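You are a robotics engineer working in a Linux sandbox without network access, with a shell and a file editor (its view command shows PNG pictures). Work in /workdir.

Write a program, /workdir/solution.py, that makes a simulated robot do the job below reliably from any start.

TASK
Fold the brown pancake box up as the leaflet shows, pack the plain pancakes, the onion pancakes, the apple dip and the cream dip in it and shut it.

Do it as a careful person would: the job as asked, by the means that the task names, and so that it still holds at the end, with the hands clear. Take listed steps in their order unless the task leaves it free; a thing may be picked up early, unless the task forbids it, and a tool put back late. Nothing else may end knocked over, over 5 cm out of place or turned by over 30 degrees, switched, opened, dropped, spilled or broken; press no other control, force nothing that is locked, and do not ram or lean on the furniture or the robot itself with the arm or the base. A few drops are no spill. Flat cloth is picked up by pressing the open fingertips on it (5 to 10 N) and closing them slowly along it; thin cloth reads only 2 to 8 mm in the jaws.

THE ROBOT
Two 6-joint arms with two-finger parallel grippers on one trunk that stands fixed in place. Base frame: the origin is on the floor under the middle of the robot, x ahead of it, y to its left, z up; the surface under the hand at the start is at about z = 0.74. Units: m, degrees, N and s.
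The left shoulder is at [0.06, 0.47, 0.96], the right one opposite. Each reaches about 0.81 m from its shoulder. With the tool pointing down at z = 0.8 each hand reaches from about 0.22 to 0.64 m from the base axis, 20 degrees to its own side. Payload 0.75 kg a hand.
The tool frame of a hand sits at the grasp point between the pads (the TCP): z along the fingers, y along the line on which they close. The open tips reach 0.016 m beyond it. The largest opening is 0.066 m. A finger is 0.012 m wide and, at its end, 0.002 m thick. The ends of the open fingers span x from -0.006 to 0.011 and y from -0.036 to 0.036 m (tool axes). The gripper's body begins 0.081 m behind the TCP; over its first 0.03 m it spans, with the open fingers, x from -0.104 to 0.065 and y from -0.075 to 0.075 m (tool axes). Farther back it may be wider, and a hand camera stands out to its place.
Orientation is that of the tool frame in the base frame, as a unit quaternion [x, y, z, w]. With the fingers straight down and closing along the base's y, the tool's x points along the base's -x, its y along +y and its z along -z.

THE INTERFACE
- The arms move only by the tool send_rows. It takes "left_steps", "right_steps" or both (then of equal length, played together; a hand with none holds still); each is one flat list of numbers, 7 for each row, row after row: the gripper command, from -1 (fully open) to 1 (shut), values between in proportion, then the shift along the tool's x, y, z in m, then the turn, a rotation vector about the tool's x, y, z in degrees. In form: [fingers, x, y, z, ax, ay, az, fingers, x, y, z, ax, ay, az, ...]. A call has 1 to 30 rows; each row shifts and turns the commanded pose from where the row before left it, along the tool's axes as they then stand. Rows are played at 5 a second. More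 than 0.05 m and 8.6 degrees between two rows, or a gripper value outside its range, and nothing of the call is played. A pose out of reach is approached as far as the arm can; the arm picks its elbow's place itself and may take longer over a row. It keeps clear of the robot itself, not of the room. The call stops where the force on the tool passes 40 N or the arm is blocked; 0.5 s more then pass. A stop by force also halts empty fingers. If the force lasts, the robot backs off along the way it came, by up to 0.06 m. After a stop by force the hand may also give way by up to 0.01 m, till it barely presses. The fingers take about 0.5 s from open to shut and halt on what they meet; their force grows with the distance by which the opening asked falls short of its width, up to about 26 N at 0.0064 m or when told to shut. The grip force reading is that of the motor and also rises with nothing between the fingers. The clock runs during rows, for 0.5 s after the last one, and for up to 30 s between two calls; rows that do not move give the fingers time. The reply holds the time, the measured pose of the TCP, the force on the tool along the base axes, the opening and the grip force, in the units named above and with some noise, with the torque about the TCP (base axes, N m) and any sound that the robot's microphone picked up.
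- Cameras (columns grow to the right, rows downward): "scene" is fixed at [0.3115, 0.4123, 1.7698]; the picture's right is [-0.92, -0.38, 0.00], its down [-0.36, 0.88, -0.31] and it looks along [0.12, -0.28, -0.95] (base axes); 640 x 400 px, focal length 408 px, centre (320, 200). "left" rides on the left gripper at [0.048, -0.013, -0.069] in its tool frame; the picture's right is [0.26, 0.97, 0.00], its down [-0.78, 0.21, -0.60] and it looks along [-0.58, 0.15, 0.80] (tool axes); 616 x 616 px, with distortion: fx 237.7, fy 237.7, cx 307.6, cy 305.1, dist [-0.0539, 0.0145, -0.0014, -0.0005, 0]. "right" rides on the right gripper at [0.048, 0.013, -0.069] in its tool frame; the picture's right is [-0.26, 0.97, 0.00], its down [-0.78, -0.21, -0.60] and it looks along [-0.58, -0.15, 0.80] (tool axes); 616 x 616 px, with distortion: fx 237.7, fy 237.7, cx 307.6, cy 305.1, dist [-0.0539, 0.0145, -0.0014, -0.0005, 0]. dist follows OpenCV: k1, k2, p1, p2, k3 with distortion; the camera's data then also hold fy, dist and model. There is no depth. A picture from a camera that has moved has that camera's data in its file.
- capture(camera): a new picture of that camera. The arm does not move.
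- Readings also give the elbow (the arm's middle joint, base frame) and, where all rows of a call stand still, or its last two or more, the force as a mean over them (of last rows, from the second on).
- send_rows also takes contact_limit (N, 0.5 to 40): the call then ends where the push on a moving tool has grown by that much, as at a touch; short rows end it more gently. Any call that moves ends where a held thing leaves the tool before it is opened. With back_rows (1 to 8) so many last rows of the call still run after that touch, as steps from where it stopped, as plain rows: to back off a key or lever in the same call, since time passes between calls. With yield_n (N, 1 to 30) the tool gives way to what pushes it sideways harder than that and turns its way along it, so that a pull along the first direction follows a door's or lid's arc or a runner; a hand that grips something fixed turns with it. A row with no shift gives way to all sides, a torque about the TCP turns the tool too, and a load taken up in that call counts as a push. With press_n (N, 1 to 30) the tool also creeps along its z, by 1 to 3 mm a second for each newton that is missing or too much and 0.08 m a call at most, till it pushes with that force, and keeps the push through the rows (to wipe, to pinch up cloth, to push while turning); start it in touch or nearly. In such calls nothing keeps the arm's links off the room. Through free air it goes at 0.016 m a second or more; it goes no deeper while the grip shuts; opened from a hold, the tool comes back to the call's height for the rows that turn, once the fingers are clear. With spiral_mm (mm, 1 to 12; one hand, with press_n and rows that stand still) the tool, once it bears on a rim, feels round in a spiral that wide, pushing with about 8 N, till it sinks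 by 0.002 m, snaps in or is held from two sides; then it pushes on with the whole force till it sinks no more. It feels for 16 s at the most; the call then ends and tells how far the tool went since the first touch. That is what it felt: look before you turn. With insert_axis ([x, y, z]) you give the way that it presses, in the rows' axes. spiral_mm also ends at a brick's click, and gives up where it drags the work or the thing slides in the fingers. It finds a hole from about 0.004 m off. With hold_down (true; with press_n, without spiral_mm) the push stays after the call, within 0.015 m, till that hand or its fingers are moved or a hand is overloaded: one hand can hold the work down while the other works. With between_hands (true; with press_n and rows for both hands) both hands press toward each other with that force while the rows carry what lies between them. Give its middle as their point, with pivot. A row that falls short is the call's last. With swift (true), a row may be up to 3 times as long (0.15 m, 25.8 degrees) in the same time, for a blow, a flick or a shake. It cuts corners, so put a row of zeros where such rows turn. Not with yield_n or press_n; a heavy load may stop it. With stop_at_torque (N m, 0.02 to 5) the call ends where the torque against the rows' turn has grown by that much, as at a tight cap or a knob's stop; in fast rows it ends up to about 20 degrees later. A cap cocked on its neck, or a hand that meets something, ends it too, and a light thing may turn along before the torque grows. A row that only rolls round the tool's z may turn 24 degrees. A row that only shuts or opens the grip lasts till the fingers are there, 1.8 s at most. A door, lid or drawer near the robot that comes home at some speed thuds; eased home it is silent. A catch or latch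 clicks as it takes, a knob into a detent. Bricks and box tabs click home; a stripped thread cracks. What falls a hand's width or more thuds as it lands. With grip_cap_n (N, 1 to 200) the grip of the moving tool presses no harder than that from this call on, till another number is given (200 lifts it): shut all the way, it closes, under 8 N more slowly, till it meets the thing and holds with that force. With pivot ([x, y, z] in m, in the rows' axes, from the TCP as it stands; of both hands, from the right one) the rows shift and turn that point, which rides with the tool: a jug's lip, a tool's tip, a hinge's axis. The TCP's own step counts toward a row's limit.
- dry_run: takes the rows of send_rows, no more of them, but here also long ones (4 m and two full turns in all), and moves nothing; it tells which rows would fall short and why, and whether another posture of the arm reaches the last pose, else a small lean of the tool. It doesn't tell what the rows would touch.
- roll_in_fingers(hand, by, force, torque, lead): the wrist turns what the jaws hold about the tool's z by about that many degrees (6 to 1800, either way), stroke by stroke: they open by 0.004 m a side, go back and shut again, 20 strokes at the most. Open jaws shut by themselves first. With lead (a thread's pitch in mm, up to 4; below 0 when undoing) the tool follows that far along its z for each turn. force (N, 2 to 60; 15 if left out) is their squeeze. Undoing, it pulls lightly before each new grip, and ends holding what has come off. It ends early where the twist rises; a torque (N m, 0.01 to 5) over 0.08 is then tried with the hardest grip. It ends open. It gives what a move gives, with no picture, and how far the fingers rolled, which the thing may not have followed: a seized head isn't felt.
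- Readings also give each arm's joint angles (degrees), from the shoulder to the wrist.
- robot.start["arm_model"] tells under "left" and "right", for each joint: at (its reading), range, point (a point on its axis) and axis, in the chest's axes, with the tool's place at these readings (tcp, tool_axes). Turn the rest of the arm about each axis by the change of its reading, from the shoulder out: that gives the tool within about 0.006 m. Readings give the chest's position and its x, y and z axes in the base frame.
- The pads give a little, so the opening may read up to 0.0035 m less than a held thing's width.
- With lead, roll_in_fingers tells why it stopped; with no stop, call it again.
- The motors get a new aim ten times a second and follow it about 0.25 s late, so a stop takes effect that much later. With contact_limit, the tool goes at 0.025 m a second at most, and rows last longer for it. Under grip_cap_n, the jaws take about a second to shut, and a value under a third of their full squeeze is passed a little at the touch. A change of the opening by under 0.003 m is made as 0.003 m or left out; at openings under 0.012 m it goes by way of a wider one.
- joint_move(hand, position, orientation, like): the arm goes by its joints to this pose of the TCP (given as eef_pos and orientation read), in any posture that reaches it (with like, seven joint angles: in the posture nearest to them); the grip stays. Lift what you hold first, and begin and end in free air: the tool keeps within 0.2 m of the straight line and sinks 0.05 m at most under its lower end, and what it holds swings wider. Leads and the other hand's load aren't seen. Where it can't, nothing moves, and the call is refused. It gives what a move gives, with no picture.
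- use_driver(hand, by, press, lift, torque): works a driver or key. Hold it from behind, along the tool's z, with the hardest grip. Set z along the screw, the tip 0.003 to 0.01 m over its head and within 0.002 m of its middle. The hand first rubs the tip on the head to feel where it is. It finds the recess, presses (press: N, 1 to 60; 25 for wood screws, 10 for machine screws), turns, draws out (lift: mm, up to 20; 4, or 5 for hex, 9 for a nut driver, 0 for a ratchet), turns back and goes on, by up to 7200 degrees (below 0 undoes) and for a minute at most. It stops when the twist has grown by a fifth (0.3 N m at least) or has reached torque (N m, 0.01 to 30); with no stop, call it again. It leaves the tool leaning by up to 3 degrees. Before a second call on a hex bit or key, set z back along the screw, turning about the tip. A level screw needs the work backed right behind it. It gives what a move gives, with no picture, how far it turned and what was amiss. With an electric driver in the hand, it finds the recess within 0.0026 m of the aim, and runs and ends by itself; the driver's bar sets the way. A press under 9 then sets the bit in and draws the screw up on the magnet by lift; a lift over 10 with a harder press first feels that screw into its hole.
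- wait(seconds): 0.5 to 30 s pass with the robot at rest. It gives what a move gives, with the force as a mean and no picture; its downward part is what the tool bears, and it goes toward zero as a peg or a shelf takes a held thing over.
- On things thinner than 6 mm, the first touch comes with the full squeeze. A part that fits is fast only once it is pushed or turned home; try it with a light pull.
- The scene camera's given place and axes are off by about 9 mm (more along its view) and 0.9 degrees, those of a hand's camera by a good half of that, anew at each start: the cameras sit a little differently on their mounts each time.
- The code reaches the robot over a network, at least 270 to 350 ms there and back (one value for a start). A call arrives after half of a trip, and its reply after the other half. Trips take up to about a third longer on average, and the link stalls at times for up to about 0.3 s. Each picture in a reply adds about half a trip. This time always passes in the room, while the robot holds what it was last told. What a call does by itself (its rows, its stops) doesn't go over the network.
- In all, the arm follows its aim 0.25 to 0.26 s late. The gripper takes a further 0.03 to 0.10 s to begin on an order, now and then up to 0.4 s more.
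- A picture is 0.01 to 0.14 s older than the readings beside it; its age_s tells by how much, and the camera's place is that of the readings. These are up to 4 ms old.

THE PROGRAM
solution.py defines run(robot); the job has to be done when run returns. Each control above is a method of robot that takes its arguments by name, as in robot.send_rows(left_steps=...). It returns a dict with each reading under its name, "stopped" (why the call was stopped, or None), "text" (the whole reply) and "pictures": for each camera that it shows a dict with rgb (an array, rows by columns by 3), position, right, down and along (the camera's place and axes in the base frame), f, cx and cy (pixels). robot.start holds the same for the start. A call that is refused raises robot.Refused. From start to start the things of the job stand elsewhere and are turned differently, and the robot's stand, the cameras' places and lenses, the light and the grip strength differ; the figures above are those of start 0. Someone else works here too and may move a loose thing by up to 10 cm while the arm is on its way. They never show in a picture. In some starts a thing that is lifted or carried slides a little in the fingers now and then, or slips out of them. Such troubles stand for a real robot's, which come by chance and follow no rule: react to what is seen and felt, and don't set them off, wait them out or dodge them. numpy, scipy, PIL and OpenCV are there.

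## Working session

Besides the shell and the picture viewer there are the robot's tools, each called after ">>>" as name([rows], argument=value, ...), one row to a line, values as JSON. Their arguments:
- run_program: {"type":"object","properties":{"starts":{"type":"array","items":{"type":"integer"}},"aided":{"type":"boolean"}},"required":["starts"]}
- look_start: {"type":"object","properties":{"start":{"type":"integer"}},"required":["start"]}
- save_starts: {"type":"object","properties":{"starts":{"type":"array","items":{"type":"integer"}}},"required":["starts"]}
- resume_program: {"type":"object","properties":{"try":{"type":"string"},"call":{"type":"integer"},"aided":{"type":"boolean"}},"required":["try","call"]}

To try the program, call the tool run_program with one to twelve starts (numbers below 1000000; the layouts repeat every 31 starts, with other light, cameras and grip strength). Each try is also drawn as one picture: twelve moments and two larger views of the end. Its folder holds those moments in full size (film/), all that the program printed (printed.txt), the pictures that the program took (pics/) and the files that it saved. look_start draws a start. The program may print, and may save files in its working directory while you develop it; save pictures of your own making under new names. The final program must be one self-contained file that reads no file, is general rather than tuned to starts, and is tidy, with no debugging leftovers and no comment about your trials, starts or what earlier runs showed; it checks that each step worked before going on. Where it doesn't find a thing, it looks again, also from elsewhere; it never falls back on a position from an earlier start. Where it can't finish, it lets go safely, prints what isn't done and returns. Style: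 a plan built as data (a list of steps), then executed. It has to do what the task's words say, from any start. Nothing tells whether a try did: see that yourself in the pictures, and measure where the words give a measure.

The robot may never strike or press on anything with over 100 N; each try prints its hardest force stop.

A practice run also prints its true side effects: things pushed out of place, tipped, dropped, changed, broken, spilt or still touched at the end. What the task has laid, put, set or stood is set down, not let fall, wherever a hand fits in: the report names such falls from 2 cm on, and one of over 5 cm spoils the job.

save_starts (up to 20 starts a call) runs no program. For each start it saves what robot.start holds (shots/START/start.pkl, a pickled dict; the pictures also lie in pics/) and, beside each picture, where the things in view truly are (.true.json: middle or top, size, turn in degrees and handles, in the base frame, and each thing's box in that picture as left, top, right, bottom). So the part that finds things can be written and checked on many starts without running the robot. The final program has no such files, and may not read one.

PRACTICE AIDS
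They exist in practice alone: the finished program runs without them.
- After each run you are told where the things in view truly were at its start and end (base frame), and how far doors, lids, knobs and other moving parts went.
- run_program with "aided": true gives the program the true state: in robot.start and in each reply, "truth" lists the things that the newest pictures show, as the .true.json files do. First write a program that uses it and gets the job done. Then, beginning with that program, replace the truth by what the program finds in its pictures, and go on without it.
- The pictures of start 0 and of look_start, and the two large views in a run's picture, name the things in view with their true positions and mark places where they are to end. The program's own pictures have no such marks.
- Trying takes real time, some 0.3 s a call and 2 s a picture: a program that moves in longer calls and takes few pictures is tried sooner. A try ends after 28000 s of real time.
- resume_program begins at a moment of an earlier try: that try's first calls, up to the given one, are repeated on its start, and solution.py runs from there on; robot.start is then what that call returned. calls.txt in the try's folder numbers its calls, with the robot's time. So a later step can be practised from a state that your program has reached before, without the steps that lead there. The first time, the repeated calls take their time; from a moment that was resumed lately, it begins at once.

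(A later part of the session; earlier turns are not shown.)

>>> resume_program(try="050_start13", call=475, aided=true)

```text
start 13: the program ran to its end; ended at 1230 s after 21 calls; force stops 0; side effects: cake box lid is still touched; cake box right roll is still touched; picture: runs/052_start13/film.png
truly, at the start (base frame, m): brown pancake box middle [0.341, 0.166, 0.741], turned -86.0 degrees; plain pancakes middle [0.478, -0.209, 0.757], turned 86.0 degrees; brown pancake box inside top [0.345, 0.166, 0.743], turned -86.0 degrees; onion pancakes middle [0.578, -0.133, 0.757], turned 86.0 degrees; apple dip middle [0.483, -0.127, 0.757], turned 86.0 degrees; cream dip middle [0.573, -0.215, 0.757], turned 86.0 degrees; brown pancake box right front ear middle [0.251, 0.028, 0.741], turned to -0.0 degrees (shut 90.0, open 0.0); brown pancake box front wall middle [0.241, 0.159, 0.741], turned to 0.0 degrees (shut 90.0, open 0.0); brown pancake box right outer wall middle [0.35, 0.031, 0.741], turned to 0.0 degrees (shut 90.0, open 0.0); brown pancake box right wall top middle [0.352, -0.004, 0.741], turned to 0.0 degrees (shut 90.0, open 0.0); small red tray middle [0.528, -0.171, 0.746], turned 86.0 degrees; brown pancake box right inner wall middle [0.355, -0.038, 0.741], turned to 0.0 degrees (shut 90.0, open 0.0); brown pancake box right back ear middle [0.449, 0.042, 0.741], turned to 0.0 degrees (shut 90.0, open 0.0); brown pancake box back wall middle [0.441, 0.172, 0.741], turned to -0.0 degrees (shut 90.0, open 0.0); brown pancake box left front ear middle [0.233, 0.29, 0.741], turned to -0.0 degrees (shut 90.0, open 0.0); brown pancake box left outer wall middle [0.332, 0.3, 0.741], turned to 0.0 degrees (shut 90.0, open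 0.0)
truly, at the end (base frame, m): brown pancake box middle [0.424, 0.2, 0.742], turned -87.0 degrees; plain pancakes middle [0.459, 0.238, 0.756], turned 59.0 degrees; brown pancake box inside top [0.428, 0.2, 0.743], turned -87.0 degrees; onion pancakes middle [0.463, 0.169, 0.756], turned 59.0 degrees; apple dip middle [0.395, 0.234, 0.757], turned 52.0 degrees; cream dip middle [0.4, 0.164, 0.757], turned 62.0 degrees; brown pancake box right lid wing middle [0.425, 0.107, 0.817], turned to 89.7 degrees (shut 90.0, open 0.0); brown pancake box right wall top middle [0.429, 0.1, 0.804], turned to 94.9 degrees (shut 90.0, open 0.0); brown pancake box tuck flap middle [0.349, 0.196, 0.858], turned to 53.2 degrees (shut 90.0, open 0.0); brown pancake box right outer wall middle [0.43, 0.096, 0.773], turned to 89.8 degrees (shut 90.0, open 0.0); brown pancake box right inner wall middle [0.429, 0.103, 0.773], turned to 85.5 degrees (shut 90.0, open 0.0); brown pancake box right front ear middle [0.392, 0.098, 0.771], turned to 89.6 degrees (shut 90.0, open 0.0); brown pancake box right back ear middle [0.467, 0.101, 0.771], turned to 89.6 degrees (shut 90.0, open 0.0); brown pancake box lid middle [0.433, 0.2, 0.837], turned to 60.0 degrees (shut 90.0, open 0.0); brown pancake box front wall middle [0.356, 0.196, 0.773], turned to 90.7 degrees (shut 90.0, open 0.0); brown pancake box left lid wing middle [0.415, 0.292, 0.817], turned to 88.3 degrees (shut 90.0, open 0.0)
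truly, parts that move: brown pancake box right front ear turns from 90 (shut) to 0 (open) degrees: -0 at the start, -0 to 89.6 on the way, 89.6 at the end; brown pancake box front wall turns from 90 (shut) to 0 (open) degrees: 0 at the start, 0 to 90.7 on the way, 90.7 at the end; brown pancake box right outer wall turns from 90 (shut) to 0 (open) degrees: 0 at the start, 0 to 89.8 on the way, 89.8 at the end; brown pancake box right wall top turns from 90 (shut) to 0 (open) degrees: 0 at the start, 0 to 94.9 on the way, 94.9 at the end; brown pancake box right inner wall turns from 90 (shut) to 0 (open) degrees: 0 at the start, 0 to 86.2 on the way, 85.5 at the end; brown pancake box right back ear turns from 90 (shut) to 0 (open) degrees: 0 at the start, 0 to 89.6 on the way, 89.6 at the end; brown pancake box back wall turns from 90 (shut) to 0 (open) degrees: -0 at the start, -0 to 91 on the way, 91 at the end; brown pancake box left front ear turns from 90 (shut) to 0 (open) degrees: -0 at the start, -0 to 89.6 on the way, 89.6 at the end
#478 hold r(101,-14,64) e(-0.2,1.2,-2.2) F(5,-5,25) op0.0 | d(6,3,-1) bw~89 fw~89 llw=85 rlw=90
#481 behind l(-20,93,175) e(0.3,-0.3,2.6) F(1,0,4) op0.0 | d(6,2,-1) bw~89 llw=85 rlw=90 tf=65
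#482 broken l(-19,31,169) e(1.5,-0.8,1.0) F(8,15,-1) op0.0 | d(6,2,-1) bw~91 llw=85 l=19 rlw=90 tf=65
#483 lowered l(-20,-13,141) e(0.0,-0.9,2.1) F(8,11,-0) op0.0 | d(6,2,-1) bw~91 fw~90 llw=88 l=46 rlw=90 tf=65
#484 far l(-20,-34,110) e(0.2,-2.0,0.6) F(1,1,6) op0.0 | d(6,2,-1) bw~91 llw=88 l=64 rlw=90 tf=65
#485 eased l(-21,14,162) e(-1.2,-0.4,1.3) F(-7,-9,-1) op0.0 | d(6,2,-1) bw~91 llw=85 l=34 rlw=90 tf=65
== low #486 t=1209 d(6,2,-1) l=34 rlw=90 tf=65
#488 astride l(-20,-3,135) e(0.1,-0.3,2.5) F(6,9,-1) op56.6 | d(6,2,-1) bw~91 fw~90 llw=88 l=46 rlw=90 tf=80
#489 astride l(-19,-9,130) e(0.9,-1.8,2.5) F(5,4,-0) op48.7 | d(6,2,-1) bw~91 llw=88 l=50 rlw=90 tf=95
#490 astride l(-19,-14,124) e(1.3,-2.4,1.8) F(7,4,-1) op42.7 | d(6,2,-1) bw~91 llw=88 l=55 rlw=90 tf=108
#491 astride l(-19,-22,112) e(1.5,-3.3,2.3) F(-1,-2,6) op42.6 | d(6,2,-1) bw~90 llw=88 l=62 rlw=90 tf=108
#492 astride l(-18,-27,100) e(1.9,-3.3,1.7) F(-0,-3,6) op42.6 | d(6,3,-1) bw~90 llw=88 l=69 rlw=90 tf=107
#493 freed l(-20,-20,103) e(-0.1,3.6,4.5) F(-4,-3,3) op58.4 | d(6,3,-1) bw~91 llw=88 l=65 rlw=90 tf=102
#494 down l(-20,-28,72) e(-0.1,2.0,3.6) F(-0,0,7) op65.8 | d(6,3,-1) bw~91 l=84 rlw=90 tf=63
#495 pushed l(-21,-29,68) e(-0.6,1.5,0.3) F(2,3,8) op65.9 | d(6,3,-1) bw~91 l=86 rlw=90 tf=53
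#496 off l(-20,-32,119) e(-0.1,-0.1,0.9) F(1,2,-6) op65.9 | d(6,2,-1) bw~91 llw=88 l=60 rlw=90 tf=53
== shut #496 t=1230 d(6,2,-1) bw~91 llw=88 l=60 rlw=90 tf=53
== end #496 t=1230 d(6,2,-1) bw~91 llw=88 l=60 rlw=90 tf=53
```

```bash
cd /workdir && wc -l src/*.py && cat mk.py
```

```text
   79 src/a_base.py
  267 src/b_arm.py
  109 src/c_box.py
  168 src/d_see.py
   28 src/d_tubs.py
   52 src/e_job.py
  310 src/f_fold.py
   58 src/g_pack.py
   96 src/h_lid.py
 1167 total
#!/usr/bin/env python3
# mk.py exp.py [run mark]
import sys,glob,pickle,base64,zlib,py_compile
src=''.join(open(f).read() for f in sorted(glob.glob('/workdir/src/[a-y]_*.py')))
state=None
if len(sys.argv)>2:
    d=glob.glob(f'/workdir/runs/{sys.argv[2]}*')[0]; m=pickle.load(open(d+'/marks.pkl','rb'))[sys.argv[3]]
    state=base64.b64encode(zlib.compress(pickle.dumps(m))).decode(); print('resume',d.split('/')[-1],'call',m[0])
open('/workdir/solution.py','w').write(src+f'STATE={state!r}\n'+open('/workdir/dev/harness.py').read()+open(sys.argv[1]).read())
py_compile.compile('/workdir/solution.py',doraise=True)
```

```bash
cd /workdir && cat src/a_base.py src/b_arm.py
```

```text
import copy
import re

import cv2
import numpy as np
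from scipy.ndimage import map_coordinates
from scipy.optimize import least_squares
from scipy.spatial.transform import Rotation

MM = 0.001
TABLE = 0.740
UP = np.array([0.0, 0.0, 1.0])
HANDS = ("left", "right")


class Trouble(Exception):
    """A step could not be done."""


# ---------------------------------------------------------------- geometry

def unit(v):
    v = np.asarray(v, float)
    return v / np.linalg.norm(v)


def cos(degrees):
    return np.cos(np.radians(degrees))


def sin(degrees):
    return np.sin(np.radians(degrees))


def turn(axis, degrees):
    x, y, z = unit(axis)
    k = np.array([[0, -z, y], [z, 0, -x], [-y, x, 0]])
    return np.eye(3) + sin(degrees) * k + (1 - cos(degrees)) * k @ k


def rotvec(R):
    return Rotation.from_matrix(R).as_rotvec(degrees=True)


def from_rotvec(v):
    return Rotation.from_rotvec(v, degrees=True).as_matrix()


def orthonormal(M):
    u, _, v = np.linalg.svd(M)
    return u @ v


def frame(z, y):
    """Tool axes with the fingers along z, closing as nearly as possible along y."""
    z = unit(z)
    y = unit(np.asarray(y, float) - z * np.dot(y, z))
    return np.column_stack([np.cross(y, z), y, z])


def heading(azimuth, dip=0.0):
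    return np.array([cos(azimuth) * cos(dip), sin(azimuth) * cos(dip), -sin(dip)])


def pointing(azimuth, dip, roll=0.0, lean=0.0):
    """Tool axes for fingers pointing this way. Unrolled, they close in the upright plane, the +y finger on top;
    lean swings them about the line on which they close."""
    return frame(heading(azimuth, dip), heading(azimuth, dip - 90)) @ turn([0, 1, 0], lean) @ turn(UP, roll)


def sweep(first, last, step):
    """Values from first to last, both included, no more than step apart."""
    return np.linspace(first, last, int(np.ceil(abs(last - first) / step)) + 1)


def ramp(x, xs, ys):
    return float(np.interp(x, xs, ys))


# ---------------------------------------------------------------- the arms

MOVING_JOINTS = [0, 1, 3, 4, 5, 6]
JOINT_GIVE = np.array([0.7, 0.21, 0.15, 1.0, 0.35, 0.8])  # degrees per N m
FULL_GAP = 66.0
TIP = np.array([2.5, 0.0, 16.0]) * MM
PALM = np.array([0.0, 0.0, -50.0]) * MM


def fingertip(side, gap):
    """The end of the +y (1) or -y (-1) finger's pad, in tool axes."""
    return TIP + [0, side * gap / 2 * MM, 0]


class Pose:
    """A wanted state of a hand: its point 'at' (tool axes) lies at 'place'; gap in mm, push in N.
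    Mirrored axes give the mirror image of a pose, in which the fingers change places."""

    def __init__(self, place, axes, gap, at=TIP, push=(0, 0, 0)):
        swap = np.array([1, np.sign(np.linalg.det(axes)), 1])
        self.place, self.axes, self.gap = np.array(place, float), axes * swap, gap
        self.at, self.push = at * swap, np.array(push, float)

    @property
    def tcp(self):
        return self.place - self.axes @ self.at

    def but(self, shift=0.0, **changes):
        values = {**vars(self), **changes}
        values["place"] = values["place"] + shift
        return Pose(**values)

    def swung(self, centre, R):
        return self.but(place=centre + R @ (self.place - centre), axes=R @ self.axes)

    def backed(self, mm):
        return self.but(shift=-self.axes[:, 2] * mm * MM, push=(0, 0, 0))

    def toward(self, other, step, degrees=6.0):
        """Poses on the straight way to another, this one left out."""
        start = self.tcp + self.axes @ other.at
        swing = rotvec(other.axes @ self.axes.T)
        n = max(1, int(np.ceil(max(np.linalg.norm(other.place - start) / (step * MM), np.linalg.norm(swing) / degrees,
                                   np.linalg.norm(other.push - self.push) / 5) - 1e-6)))
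        return [Pose(start + (other.place - start) * k, from_rotvec(swing * k) @ self.axes,
                     self.gap + (other.gap - self.gap) * k, other.at, self.push + (other.push - self.push) * k)
                for k in np.arange(1, n + 1) / n]


class Chain:
    """Kinematics of one arm."""

    def __init__(self, model, chest):
        self.at = np.array(model["at"])[MOVING_JOINTS]
        self.points = np.array(model["point"])[MOVING_JOINTS] + chest
        self.axes = np.array([unit(a) for a in np.array(model["axis"])[MOVING_JOINTS]])
        self.limits = np.array(model["range"])[MOVING_JOINTS]
        self.tcp = np.array(model["tcp"]) + chest
        self.tool = orthonormal(np.array(model["tool_axes"]).T)

    def corrected(self, offsets, shift):
        """The same arm with its joints truly so many degrees beyond their readings and its foot shifted."""
        other = copy.copy(self)
        other.at, other.points, other.tcp = self.at - offsets, self.points + shift, self.tcp + shift
        return other

    def links(self, q):
        """The TCP's place and axes, and each joint's place and axis."""
        R, t = np.eye(3), np.zeros(3)
        points, axes = np.zeros((6, 3)), np.zeros((6, 3))
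        for i in range(6):
            points[i], axes[i] = R @ self.points[i] + t, R @ self.axes[i]
            R = R @ turn(self.axes[i], q[i] - self.at[i])
            t = points[i] - R @ self.points[i]
        return R @ self.tcp + t, R @ self.tool, points, axes

    def pose(self, q):
        return self.links(q)[:2]

    def solve(self, p, R, q):
        """Joint angles for a pose, starting from q, and by how much they miss it."""
        q = np.array(q, float)
        for _ in range(40):
            here, axes_now, points, axes = self.links(q)
            miss = np.r_[p - here, 0.2 * np.radians(rotvec(R @ axes_now.T))]
            if np.linalg.norm(miss) < 1e-5:
                break
            J = np.hstack([np.cross(axes, here - points), 0.2 * axes]).T
            step = np.degrees(np.linalg.solve(J.T @ J + 1e-6 * np.eye(6), J.T @ miss))
            q = np.clip(q + step * min(1, 20 / np.abs(step).max()), *self.limits.T)
        return q, np.linalg.norm(miss)

    def placed(self, q, at, place):
        """These joint angles, with shoulder and elbow changed so that a point of the hand comes to a place."""
        q = np.array(q, float)
        for _ in range(30):
            p, R, points, axes = self.links(q)
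            J = np.cross(axes[:3], p + R @ at - points[:3]).T
            step = np.degrees(np.linalg.solve(J.T @ J + 1e-5 * np.eye(3), J.T @ (place - p - R @ at)))
            if np.abs(step).max() < 0.02:
                break
            q[:3] = np.clip(q[:3] + step * min(1, 25 / np.abs(step).max()), *self.limits[:3].T)
        return q

    def posture(self, p, R):
        """Joint angles for a pose with the wrist bent down, and by how much they miss it."""
        wrist = self.tool.T @ (self.points[4] - self.tcp)
        q = self.placed([0, 10, 90, 0, 0, 0], wrist, p + R @ wrist)
        _, flat, _, axes = self.links(q)
        basis = orthonormal(np.column_stack([axes[3], axes[4], np.cross(axes[3], axes[4])]))
        a, b, c = Rotation.from_matrix(basis.T @ R @ flat.T @ basis).as_euler("XYX", degrees=True)
        q[3:] = (np.array([a, b, c * np.sign(axes[5] @ axes[3])]) + 180) % 360 - 180
        return self.solve(p, R, np.clip(q, *self.limits.T))

    def give(self, q, force):
        """By how much the joints' aims have to lead for the fingertips to push with this force."""
        p, R, points, axes = self.links(q)
        return (np.cross(p + R @ TIP - points, force) * axes).sum(1) * JOINT_GIVE

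    def play(self, q):
        """Where each joint's aim has to lie for it to stand at q: middle and half width of its friction band."""
        p, R, points, axes = self.links(q)
        load = np.zeros(6)
        masses = [(6, p + R @ [-0.01, 0, -0.11], 0.9), (4, points[3], 0.7), (2, (points[1] + 2 * points[2]) / 3, 0.8)]
        for n, place, kg in masses:
            load[:n] += (np.cross(place - points[:n], -9.81 * kg * UP) * axes[:n]).sum(1)
        sag = np.array([0, -0.166, 0.109, 0, 0.024, 0]) + np.array([0, -0.119, -0.152, -0.436, -0.182, 0]) * load
        band = np.array([0.147, 0.141, 0.28, 0.14, 0.19, 0.13]) + np.array([0, 0.075, 0, 0, 0, 0]) * np.abs(load)
        return sag, band


class Arm:
    """One arm: moves through wanted true poses, allowing for joint offsets, sag and friction."""

    def __init__(self, robot, name):
        self.robot, self.name = robot, name
        self.partner, self.unsure, self.clicks = None, False, 0
        self.told = self.chain = Chain(robot.start["arm_model"][name], np.array(robot.start["chest position"]))
        self.read(robot.start)
        self.settle(FULL_GAP)
        (p, R), (place, axes) = self.read_pose, camera_pose(robot.start["pictures"][name])
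        self.told_mount = self.mount = (R.T @ (place - p), R.T @ axes)

    def read(self, reply):
        n = self.name
        self.read_pose = (np.array(reply[n + "_eef_pos"]), Rotation.from_quat(reply[n + "_orientation"]).as_matrix())
        self.q = self.told.solve(*self.read_pose, np.array(reply[n + "_joint angles"])[MOVING_JOINTS])[0]
        self.force = np.array(reply[n + "_force"])
        self.opening = reply[n + "_opening"] / MM

    def settle(self, gap, aim=None):
        """Take the arm's present place as its goal."""
        self.aim = aim or self.read_pose
        self.q_goal, self.drift, self.lead = self.q.copy(), np.zeros(6), np.zeros(6)
        self.goal = Pose(*self.pose, gap, at=np.zeros(3))

    @property
    def pose(self):
        return self.chain.pose(self.q)

    def point(self, at=TIP):
        p, R = self.pose
        return p + R @ at

    @property
    def miss(self):
        """From the goal to where the hand has got to."""
        return self.point(self.goal.at) - self.goal.place

    def look(self):
        picture = self.robot.capture(camera=self.name)["pictures"][self.name]
        place, axes = camera_pose(picture)
        R = axes @ self.told_mount[1].T
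        view = View(picture, self.told.solve(place - R @ self.told_mount[0], R, self.q)[0])
        return view.carried(self.chain, self.mount)

    def reached(self, pose, solution):
        if solution[1] > 0.002:
            raise Trouble(f"the {self.name} arm does not reach {np.round(pose.place, 3)}")
        return solution[0]

    def joints(self, pose, near):
        return self.reached(pose, self.chain.solve(pose.tcp, pose.axes, near))

    def row(self, pose, q):
        lead = self.told.give(q, pose.push)
        self.drift = np.clip(self.drift + (q + lead - self.q_goal - self.lead) / 0.12, -1, 1)
        sag, band = self.told.play(q)
        p, R = self.told.pose(q + lead + sag + band * self.drift)
        old_p, old_R = self.aim
        self.aim, self.q_goal, self.lead, self.goal = (p, R), q, lead, pose
        return [np.clip(1 - 2 * pose.gap / FULL_GAP, -1, 1), *(old_R.T @ (p - old_p)), *rotvec(old_R.T @ R)]

    def play(self, track, **options):
        """Play pairs of a pose and its joint angles, a row each. What leaves the fingers does not end the move."""
        while track:
            steps = [float(x) for pose, q in track[:30] for x in self.row(pose, q)]
            reply = self.robot.send_rows(**{self.name + "_steps": steps}, **options)
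            self.read(reply)
            self.clicks += sum(line.count("click") for line in reply["text"].splitlines() if line.startswith("heard"))
            why = reply["stopped"] or ("out of reach" in reply["text"] and "out of reach")
            if not why:
                self.partner.read(reply)
                track = track[30:]
                continue
            row = re.search(r"row (\d+)", why)
            (pose, q), *later = track[min(int(row[1]) if row else 30, len(track)) - 1:]
            self.halted(pose.gap)
            if reply["stopped"]:
                self.partner.resume()
            if "left the tool" not in why:
                raise Trouble(f"the {self.name} arm was held up: {why}")
            track = [(part, self.joints(part, q)) for part in self.goal.toward(pose, 10)] + later

    def halted(self, gap):
        """A stop has put the aim where the hand then stood; it has sagged from there since."""
        self.settle(gap, self.told.pose(self.q + self.told.play(self.q)[0]))
        self.unsure = True

    def resume(self):
        """The other hand's stop has put this one's aim where it stands: press again if it did."""
        self.aim, self.drift = self.read_pose, np.zeros(6)
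        if self.goal.push.any():
            self.play([(self.goal, self.q_goal)] * 2)

    def move(self, *poses, step=20.0, rest=0, **options):
        """Go through poses on straight lines, by step mm a row at most."""
        track = [(self.goal, self.q_goal)]
        for key in poses:
            for pose in track[-1][0].toward(key, step):
                last, q = track[-1]
                parts = np.abs(self.joints(pose, q) - q).max() / 12
                for part in last.toward(pose, step, 6.0 / parts) if parts > 1 else [pose]:
                    track.append((part, self.joints(part, track[-1][1])))
        self.play(track[1:] + track[-1:] * rest, **options)

    def travel(self, *poses, rest=0):
        """Go through poses in free air: the hand on straight lines, the wrist joint by joint."""
        if self.unsure or np.linalg.norm(self.miss) > 0.008:
            self.anchor(self.goal, self.q_goal)
        track = [(self.goal, self.q_goal)]
        for key in poses:
            start, end = track[-1][1], self.reached(key, self.chain.posture(key.tcp, key.axes))
            first, last = (p + R @ PALM for p, R in map(self.chain.pose, (start, end)))
            way = [self.chain.placed(start + (end - start) * k, PALM, first + (last - first) * k) for k in np.linspace(0, 1, 17)]
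            places, turns = zip(*map(self.chain.pose, way))
            rows = np.cumsum([0] + [max(np.linalg.norm(places[i + 1] - places[i]) / 0.04, np.abs(way[i + 1] - way[i]).max() / 14,
                                        np.linalg.norm(rotvec(turns[i + 1] @ turns[i].T)) / 7, 1e-3) for i in range(16)])
            for row in sweep(0, rows[-1], 1)[1:-1]:
                q = np.array([np.interp(row, rows, angles) for angles in np.transpose(way)])
                track.append((Pose(*self.chain.pose(q), key.gap, np.zeros(3)), q))
            track.append((key, end))
        self.play(track[1:] + track[-1:] * rest)

    def grip(self, gap, rows=3, cap=200):
        self.play([(self.goal.but(gap=gap), self.q_goal)] * rows, grip_cap_n=cap)

    def anchor(self, pose, q=None):
        """Go to a pose by the robot's own joint move, after which its aim is known exactly."""
        q = self.reached(pose, self.chain.posture(pose.tcp, pose.axes)) if q is None else q
        p, R = self.told.pose(q)
        self.read(self.robot.joint_move(hand=self.name, position=list(p), like=list(np.insert(q, 2, 0)),
                                        orientation=list(Rotation.from_matrix(R).as_quat())))
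        self.settle(self.goal.gap, (p, R))
        self.unsure = False
```

```bash
cd /workdir && cat src/c_box.py src/h_lid.py ex/o.py
```

```text
# ---------------------------------------------------------------- the box

# Box axes: x along the long side, y toward the lid, z up; mm, from the middle of the floor, on the table.
CARD = 3.0
WALL_CREASE, EAR_CREASE, SIDE_CREASE, RIM_CREASE, INNER_CREASE = 69.0, 100.0, 103.3, 166.3, 173.2
LID_CREASE, WING_CREASE, TUCK_CREASE = 131.7, 92.5, 266.3
WALL_EDGE, EAR_EDGE, INNER_EDGE, WING_EDGE, TUCK_EDGE = 131.0, 165.2, 235.0, 146.8, 324.0
SIDES = {"left": -1, "right": 1}


def both_sides(half):
    return half + [(-x, y) for x, y in reversed(half)]


def blank_panels():
    """Each panel's parent, the way from its crease to its far edge, its crease's distance and its flat outline."""
    panels = {
        "floor": (None, None, 0, both_sides([(SIDE_CREASE, -69), (SIDE_CREASE, 69)])),
        "front wall": ("floor", (0, -1), WALL_CREASE,
                       both_sides([(2, -121), (8, -124.5), (11, -131), (100, -131), (100, -69)])),
        "back wall": ("floor", (0, 1), WALL_CREASE, both_sides([(100, 69), (100, LID_CREASE)])),
        "lid": ("back wall", (0, 1), LID_CREASE, both_sides([(92.5, LID_CREASE), (92.5, TUCK_CREASE)])),
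        "tuck": ("lid", (0, 1), TUCK_CREASE,
                 both_sides([(88.3, TUCK_CREASE), (88.3, 304), (83.5, 315.5), (75, 322), (65, TUCK_EDGE)])),
    }
    ear = [(100, 71), (162, 71), (165.2, 75), (165.2, 114), (140.5, 126.6), (100, 129.7)]
    inner = [(173.2, 66), (235, 63), (235, 50), (237.7, 47), (237.7, 25), (235, 22)]
    wing = [(92.5, 133), (99, 134.8), (111, 141), (122, 150.5), (134, 167), (146.8, 190), (146.8, 241.3), (92.5, 260.5)]
    for side, s in SIDES.items():
        for name, parent, crease, outline in [
            ("front ear", "front wall", EAR_CREASE, [(x, -y) for x, y in ear]),
            ("back ear", "back wall", EAR_CREASE, ear),
            ("outer", "floor", SIDE_CREASE, [(103.3, -69), (166.3, -69), (166.3, 69), (103.3, 69)]),
            ("rim", side + " outer", RIM_CREASE, [(166.3, -66), (173.2, -66), (173.2, 66), (166.3, 66)]),
            ("inner", side + " rim", INNER_CREASE, inner + [(x, -y) for x, y in reversed(inner)]),
            ("wing", "lid", WING_CREASE, wing),
        ]:
            panels[f"{side} {name}"] = (parent, (s, 0), crease, [(s * x, y) for x, y in outline])
    return panels


PANELS = blank_panels()


class Box:
    """Where the box stands and how far each panel is folded. With mirror -1 its right end is called the left one."""

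    def __init__(self, x, y, yaw, folds=None, mirror=1):
        self.x, self.y, self.yaw, self.mirror = x, y, yaw, mirror
        self.folds = dict(folds or dict.fromkeys(PANELS, 0.0))

    def but(self, folds=(), **changes):
        return Box(**{**vars(self), **changes, "folds": {**self.folds, **dict(folds)}})

    def mirrored(self):
        other = {"left": "right", "right": "left"}
        folds = {" ".join(other.get(word, word) for word in name.split()): fold for name, fold in self.folds.items()}
        return self.but(folds, mirror=-self.mirror)

    @property
    def axes(self):
        return turn(UP, self.yaw) * [self.mirror, 1, 1]

    def at(self, x, y, z=0.0):
        return np.array([self.x, self.y, TABLE]) + self.axes @ [x, y, z] * MM

    def shifted(self, x, y):
        return self.but(x=self.at(x, y)[0], y=self.at(x, y)[1])

    def local(self, point):
        return (np.asarray(point) - self.at(0, 0)) @ self.axes / MM

    def pointing(self, *angles, **more):
        return self.axes @ pointing(*angles, **more)

    def placing(self, name):
        """The turn and shift that take a panel's flat coordinates, in m, to the base frame."""
        parent, outward, crease, _ = PANELS[name]
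        if parent is None:
            return self.axes, self.at(0, 0)
        R, t = self.placing(parent)
        hinge = np.array([*np.multiply(outward, crease), CARD / 2]) * MM
        fold = turn(np.cross([*outward, 0], UP), self.folds[name])
        return R @ fold, t + R @ (hinge - fold @ hinge)

    def on(self, name, x, y, z=CARD / 2):
        R, t = self.placing(name)
        return R @ [x, y, z] * MM + t

    def carry(self, name, pose):
        """A pose given in a panel's flat coordinates, as it lies with the panel folded."""
        R, t = self.placing(name)
        return pose.but(place=R @ pose.place + t, axes=R @ pose.axes)

    def toward(self, other, step=8.0, degrees=4.0):
        """States on the way to another, this one left out."""
        angles = [other.yaw - self.yaw] + [other.folds[name] - self.folds[name] for name in PANELS]
        n = max(1, int(np.ceil(max(np.hypot(other.x - self.x, other.y - self.y) / (step * MM),
                                   np.abs(angles).max() / degrees))))
        return [Box(self.x + (other.x - self.x) * k, self.y + (other.y - self.y) * k, self.yaw + angles[0] * k,
                    {name: self.folds[name] + angle * k for name, angle in zip(PANELS, angles[1:])}, self.mirror)
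                for k in np.arange(1, n + 1) / n]

    def outline(self, name, z=CARD / 2):
        R, t = self.placing(name)
        flat = np.array(PANELS[name][3], float)
        return np.c_[flat, np.full(len(flat), z)] * MM @ R.T + t




# ---------------------------------------------------------------- the lid

class Closer(Packer):
    def bend_tuck(self, most=125):
        """Take the lid's end flap by its faces and bend it over."""
        arm = self.left
        grasp = Pose(flat(-62, 297, CARD / 2), pointing(-40, 0), 0, PAD)
        around = self.box.carry("tuck", grasp.but(gap=36))
        arm.travel(around.backed(60).but(shift=self.box.axes @ flat(0, -20)))
        arm.move(around.backed(60), around, step=12)
        arm.grip(0)
        say("gripped")
        self.lead("tuck", grasp, self.box.but({"tuck": most}))
        say("bent")
        self.lead("tuck", grasp, self.box.but({"tuck": 75}))
        say("eased")
        arm.grip(24)
        arm.move(arm.goal.backed(60), step=12)
        say("off")

    def swing_wing(self, most=166):
        wing, arm = "left wing", self.worker

        def pushing(folds, forces):
            def pose_at(box):
                fold = box.folds[wing]
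                force = ramp(fold, folds, forces)
                box = box.but({"lid": box.folds["lid"] + 1.2 * force * cos(fold)})
                return Pose(box.on(wing, -132, 181, 0), box.pointing(ramp(fold, [100, 160], [16, 23]), 18, 90), 50, fingertip(-1, 50),
                            box.placing(wing)[0][:, 2] * force)
            return pose_at

        over, back = pushing([0, 12, 40], [0, 7, 6]), pushing([92, most], [0, 6])
        behind = over(self.box.but({wing: -25}))
        arm.travel(behind.backed(70).but(shift=self.box.axes @ flat(-20, -50)))
        arm.move(behind.backed(70).but(shift=self.box.axes @ flat(0, 20)), behind, step=14)
        say("behind", arm)
        for a, b in zip([-25, 15, 30, 50, 90, 130], [15, 30, 50, 90, 130, most]):
            self.stroke(wing, over, a, b, step=4)
            say(f"swung {b}", arm)
        self.stroke(wing, back, most, 78, step=4)
        say("eased", arm)
        self.box = self.box.but({wing: 92})
        self.retreat(70)

    def on_lid(self, box, dip, gap):
        """The far finger's tip on the lid, with the near one over the end flap."""
        return Pose(box.on("lid", -20, TUCK_CREASE - 35, 0), box.pointing(90, dip), gap, fingertip(1, gap))

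    def astride(self, box):
        """One fingertip on the lid and the other on its end flap."""
        x, y, z = box.local(box.on("lid", -20, TUCK_CREASE - 35, 0)) - box.local(box.on("tuck", -20, TUCK_CREASE + 35, 0))
        return self.on_lid(box, np.degrees(np.arctan2(y, z)), np.hypot(y, z))

    def lower_lid(self):
        """Push the lid half shut, so that its wings enter the box."""
        def pushing(folds, forces):
            def pose_at(box):
                push = box.placing("lid")[0][:, 2] * ramp(box.folds["lid"], folds, forces)
                return Pose(box.on("lid", -20, TUCK_CREASE - 24, -2), box.pointing(90, 90), 0, push=push)
            return pose_at

        over, back = pushing([-3, 10, 30], [0, 4, 3]), pushing([38, 68], [0, 3])
        start = over(self.box.but({"lid": -10}))
        self.left.travel(Pose(self.box.at(-170, 0, 240), start.axes, 0))
        self.left.move(Pose(self.box.at(-80, 50, 245), start.axes, 0), start.but(shift=UP * 0.05), start, step=16)
        say("behind")
        self.stroke("lid", over, -10, 22, step=2)
        say("broken")
        self.stroke("lid", over, 22, 50, step=2)
        say("lowered")
        self.stroke("lid", over, 50, 68, step=2)
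        say("far")
        self.stroke("lid", back, 68, 32, step=2)
        say("eased")
        self.box = self.box.but({"lid": 40, "tuck": 68})
        self.left.move(self.left.goal.backed(60), step=12)

    def tuck_in(self):
        start = self.astride(self.box)
        around = Pose(start.tcp, start.axes, FULL_GAP, np.zeros(3))
        self.left.move(around.backed(60), around, step=10)
        states = [self.box.but({"lid": lid, "tuck": tuck}) for lid, tuck in [(48, 80), (52, 95), (56, 110), (64, 110), (71, 108)]]
        for box in states:
            self.steer([(b, self.astride(b)) for b in self.box.toward(box, degrees=3)])
            say("astride")
        self.left.move(self.on_lid(self.box, 88, 60), step=6)
        say("freed")
        self.steer([(b, self.on_lid(b, 88, FULL_GAP)) for b in self.box.toward(self.box.but({"lid": 89, "tuck": 90}), degrees=2)])
        say("down")
        self.left.move(self.left.goal.but(push=-UP * 12), rest=2)
        say("pushed")
        self.left.move(self.left.goal.backed(50), step=8)
        say("off")
HIDE[:]=['ear','wall']
def main(j):
    j.hold(101.5,-15,24,0); j.right.look(); j.lower_lid(); mark('low'); j.tuck_in(); mark('shut')
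```

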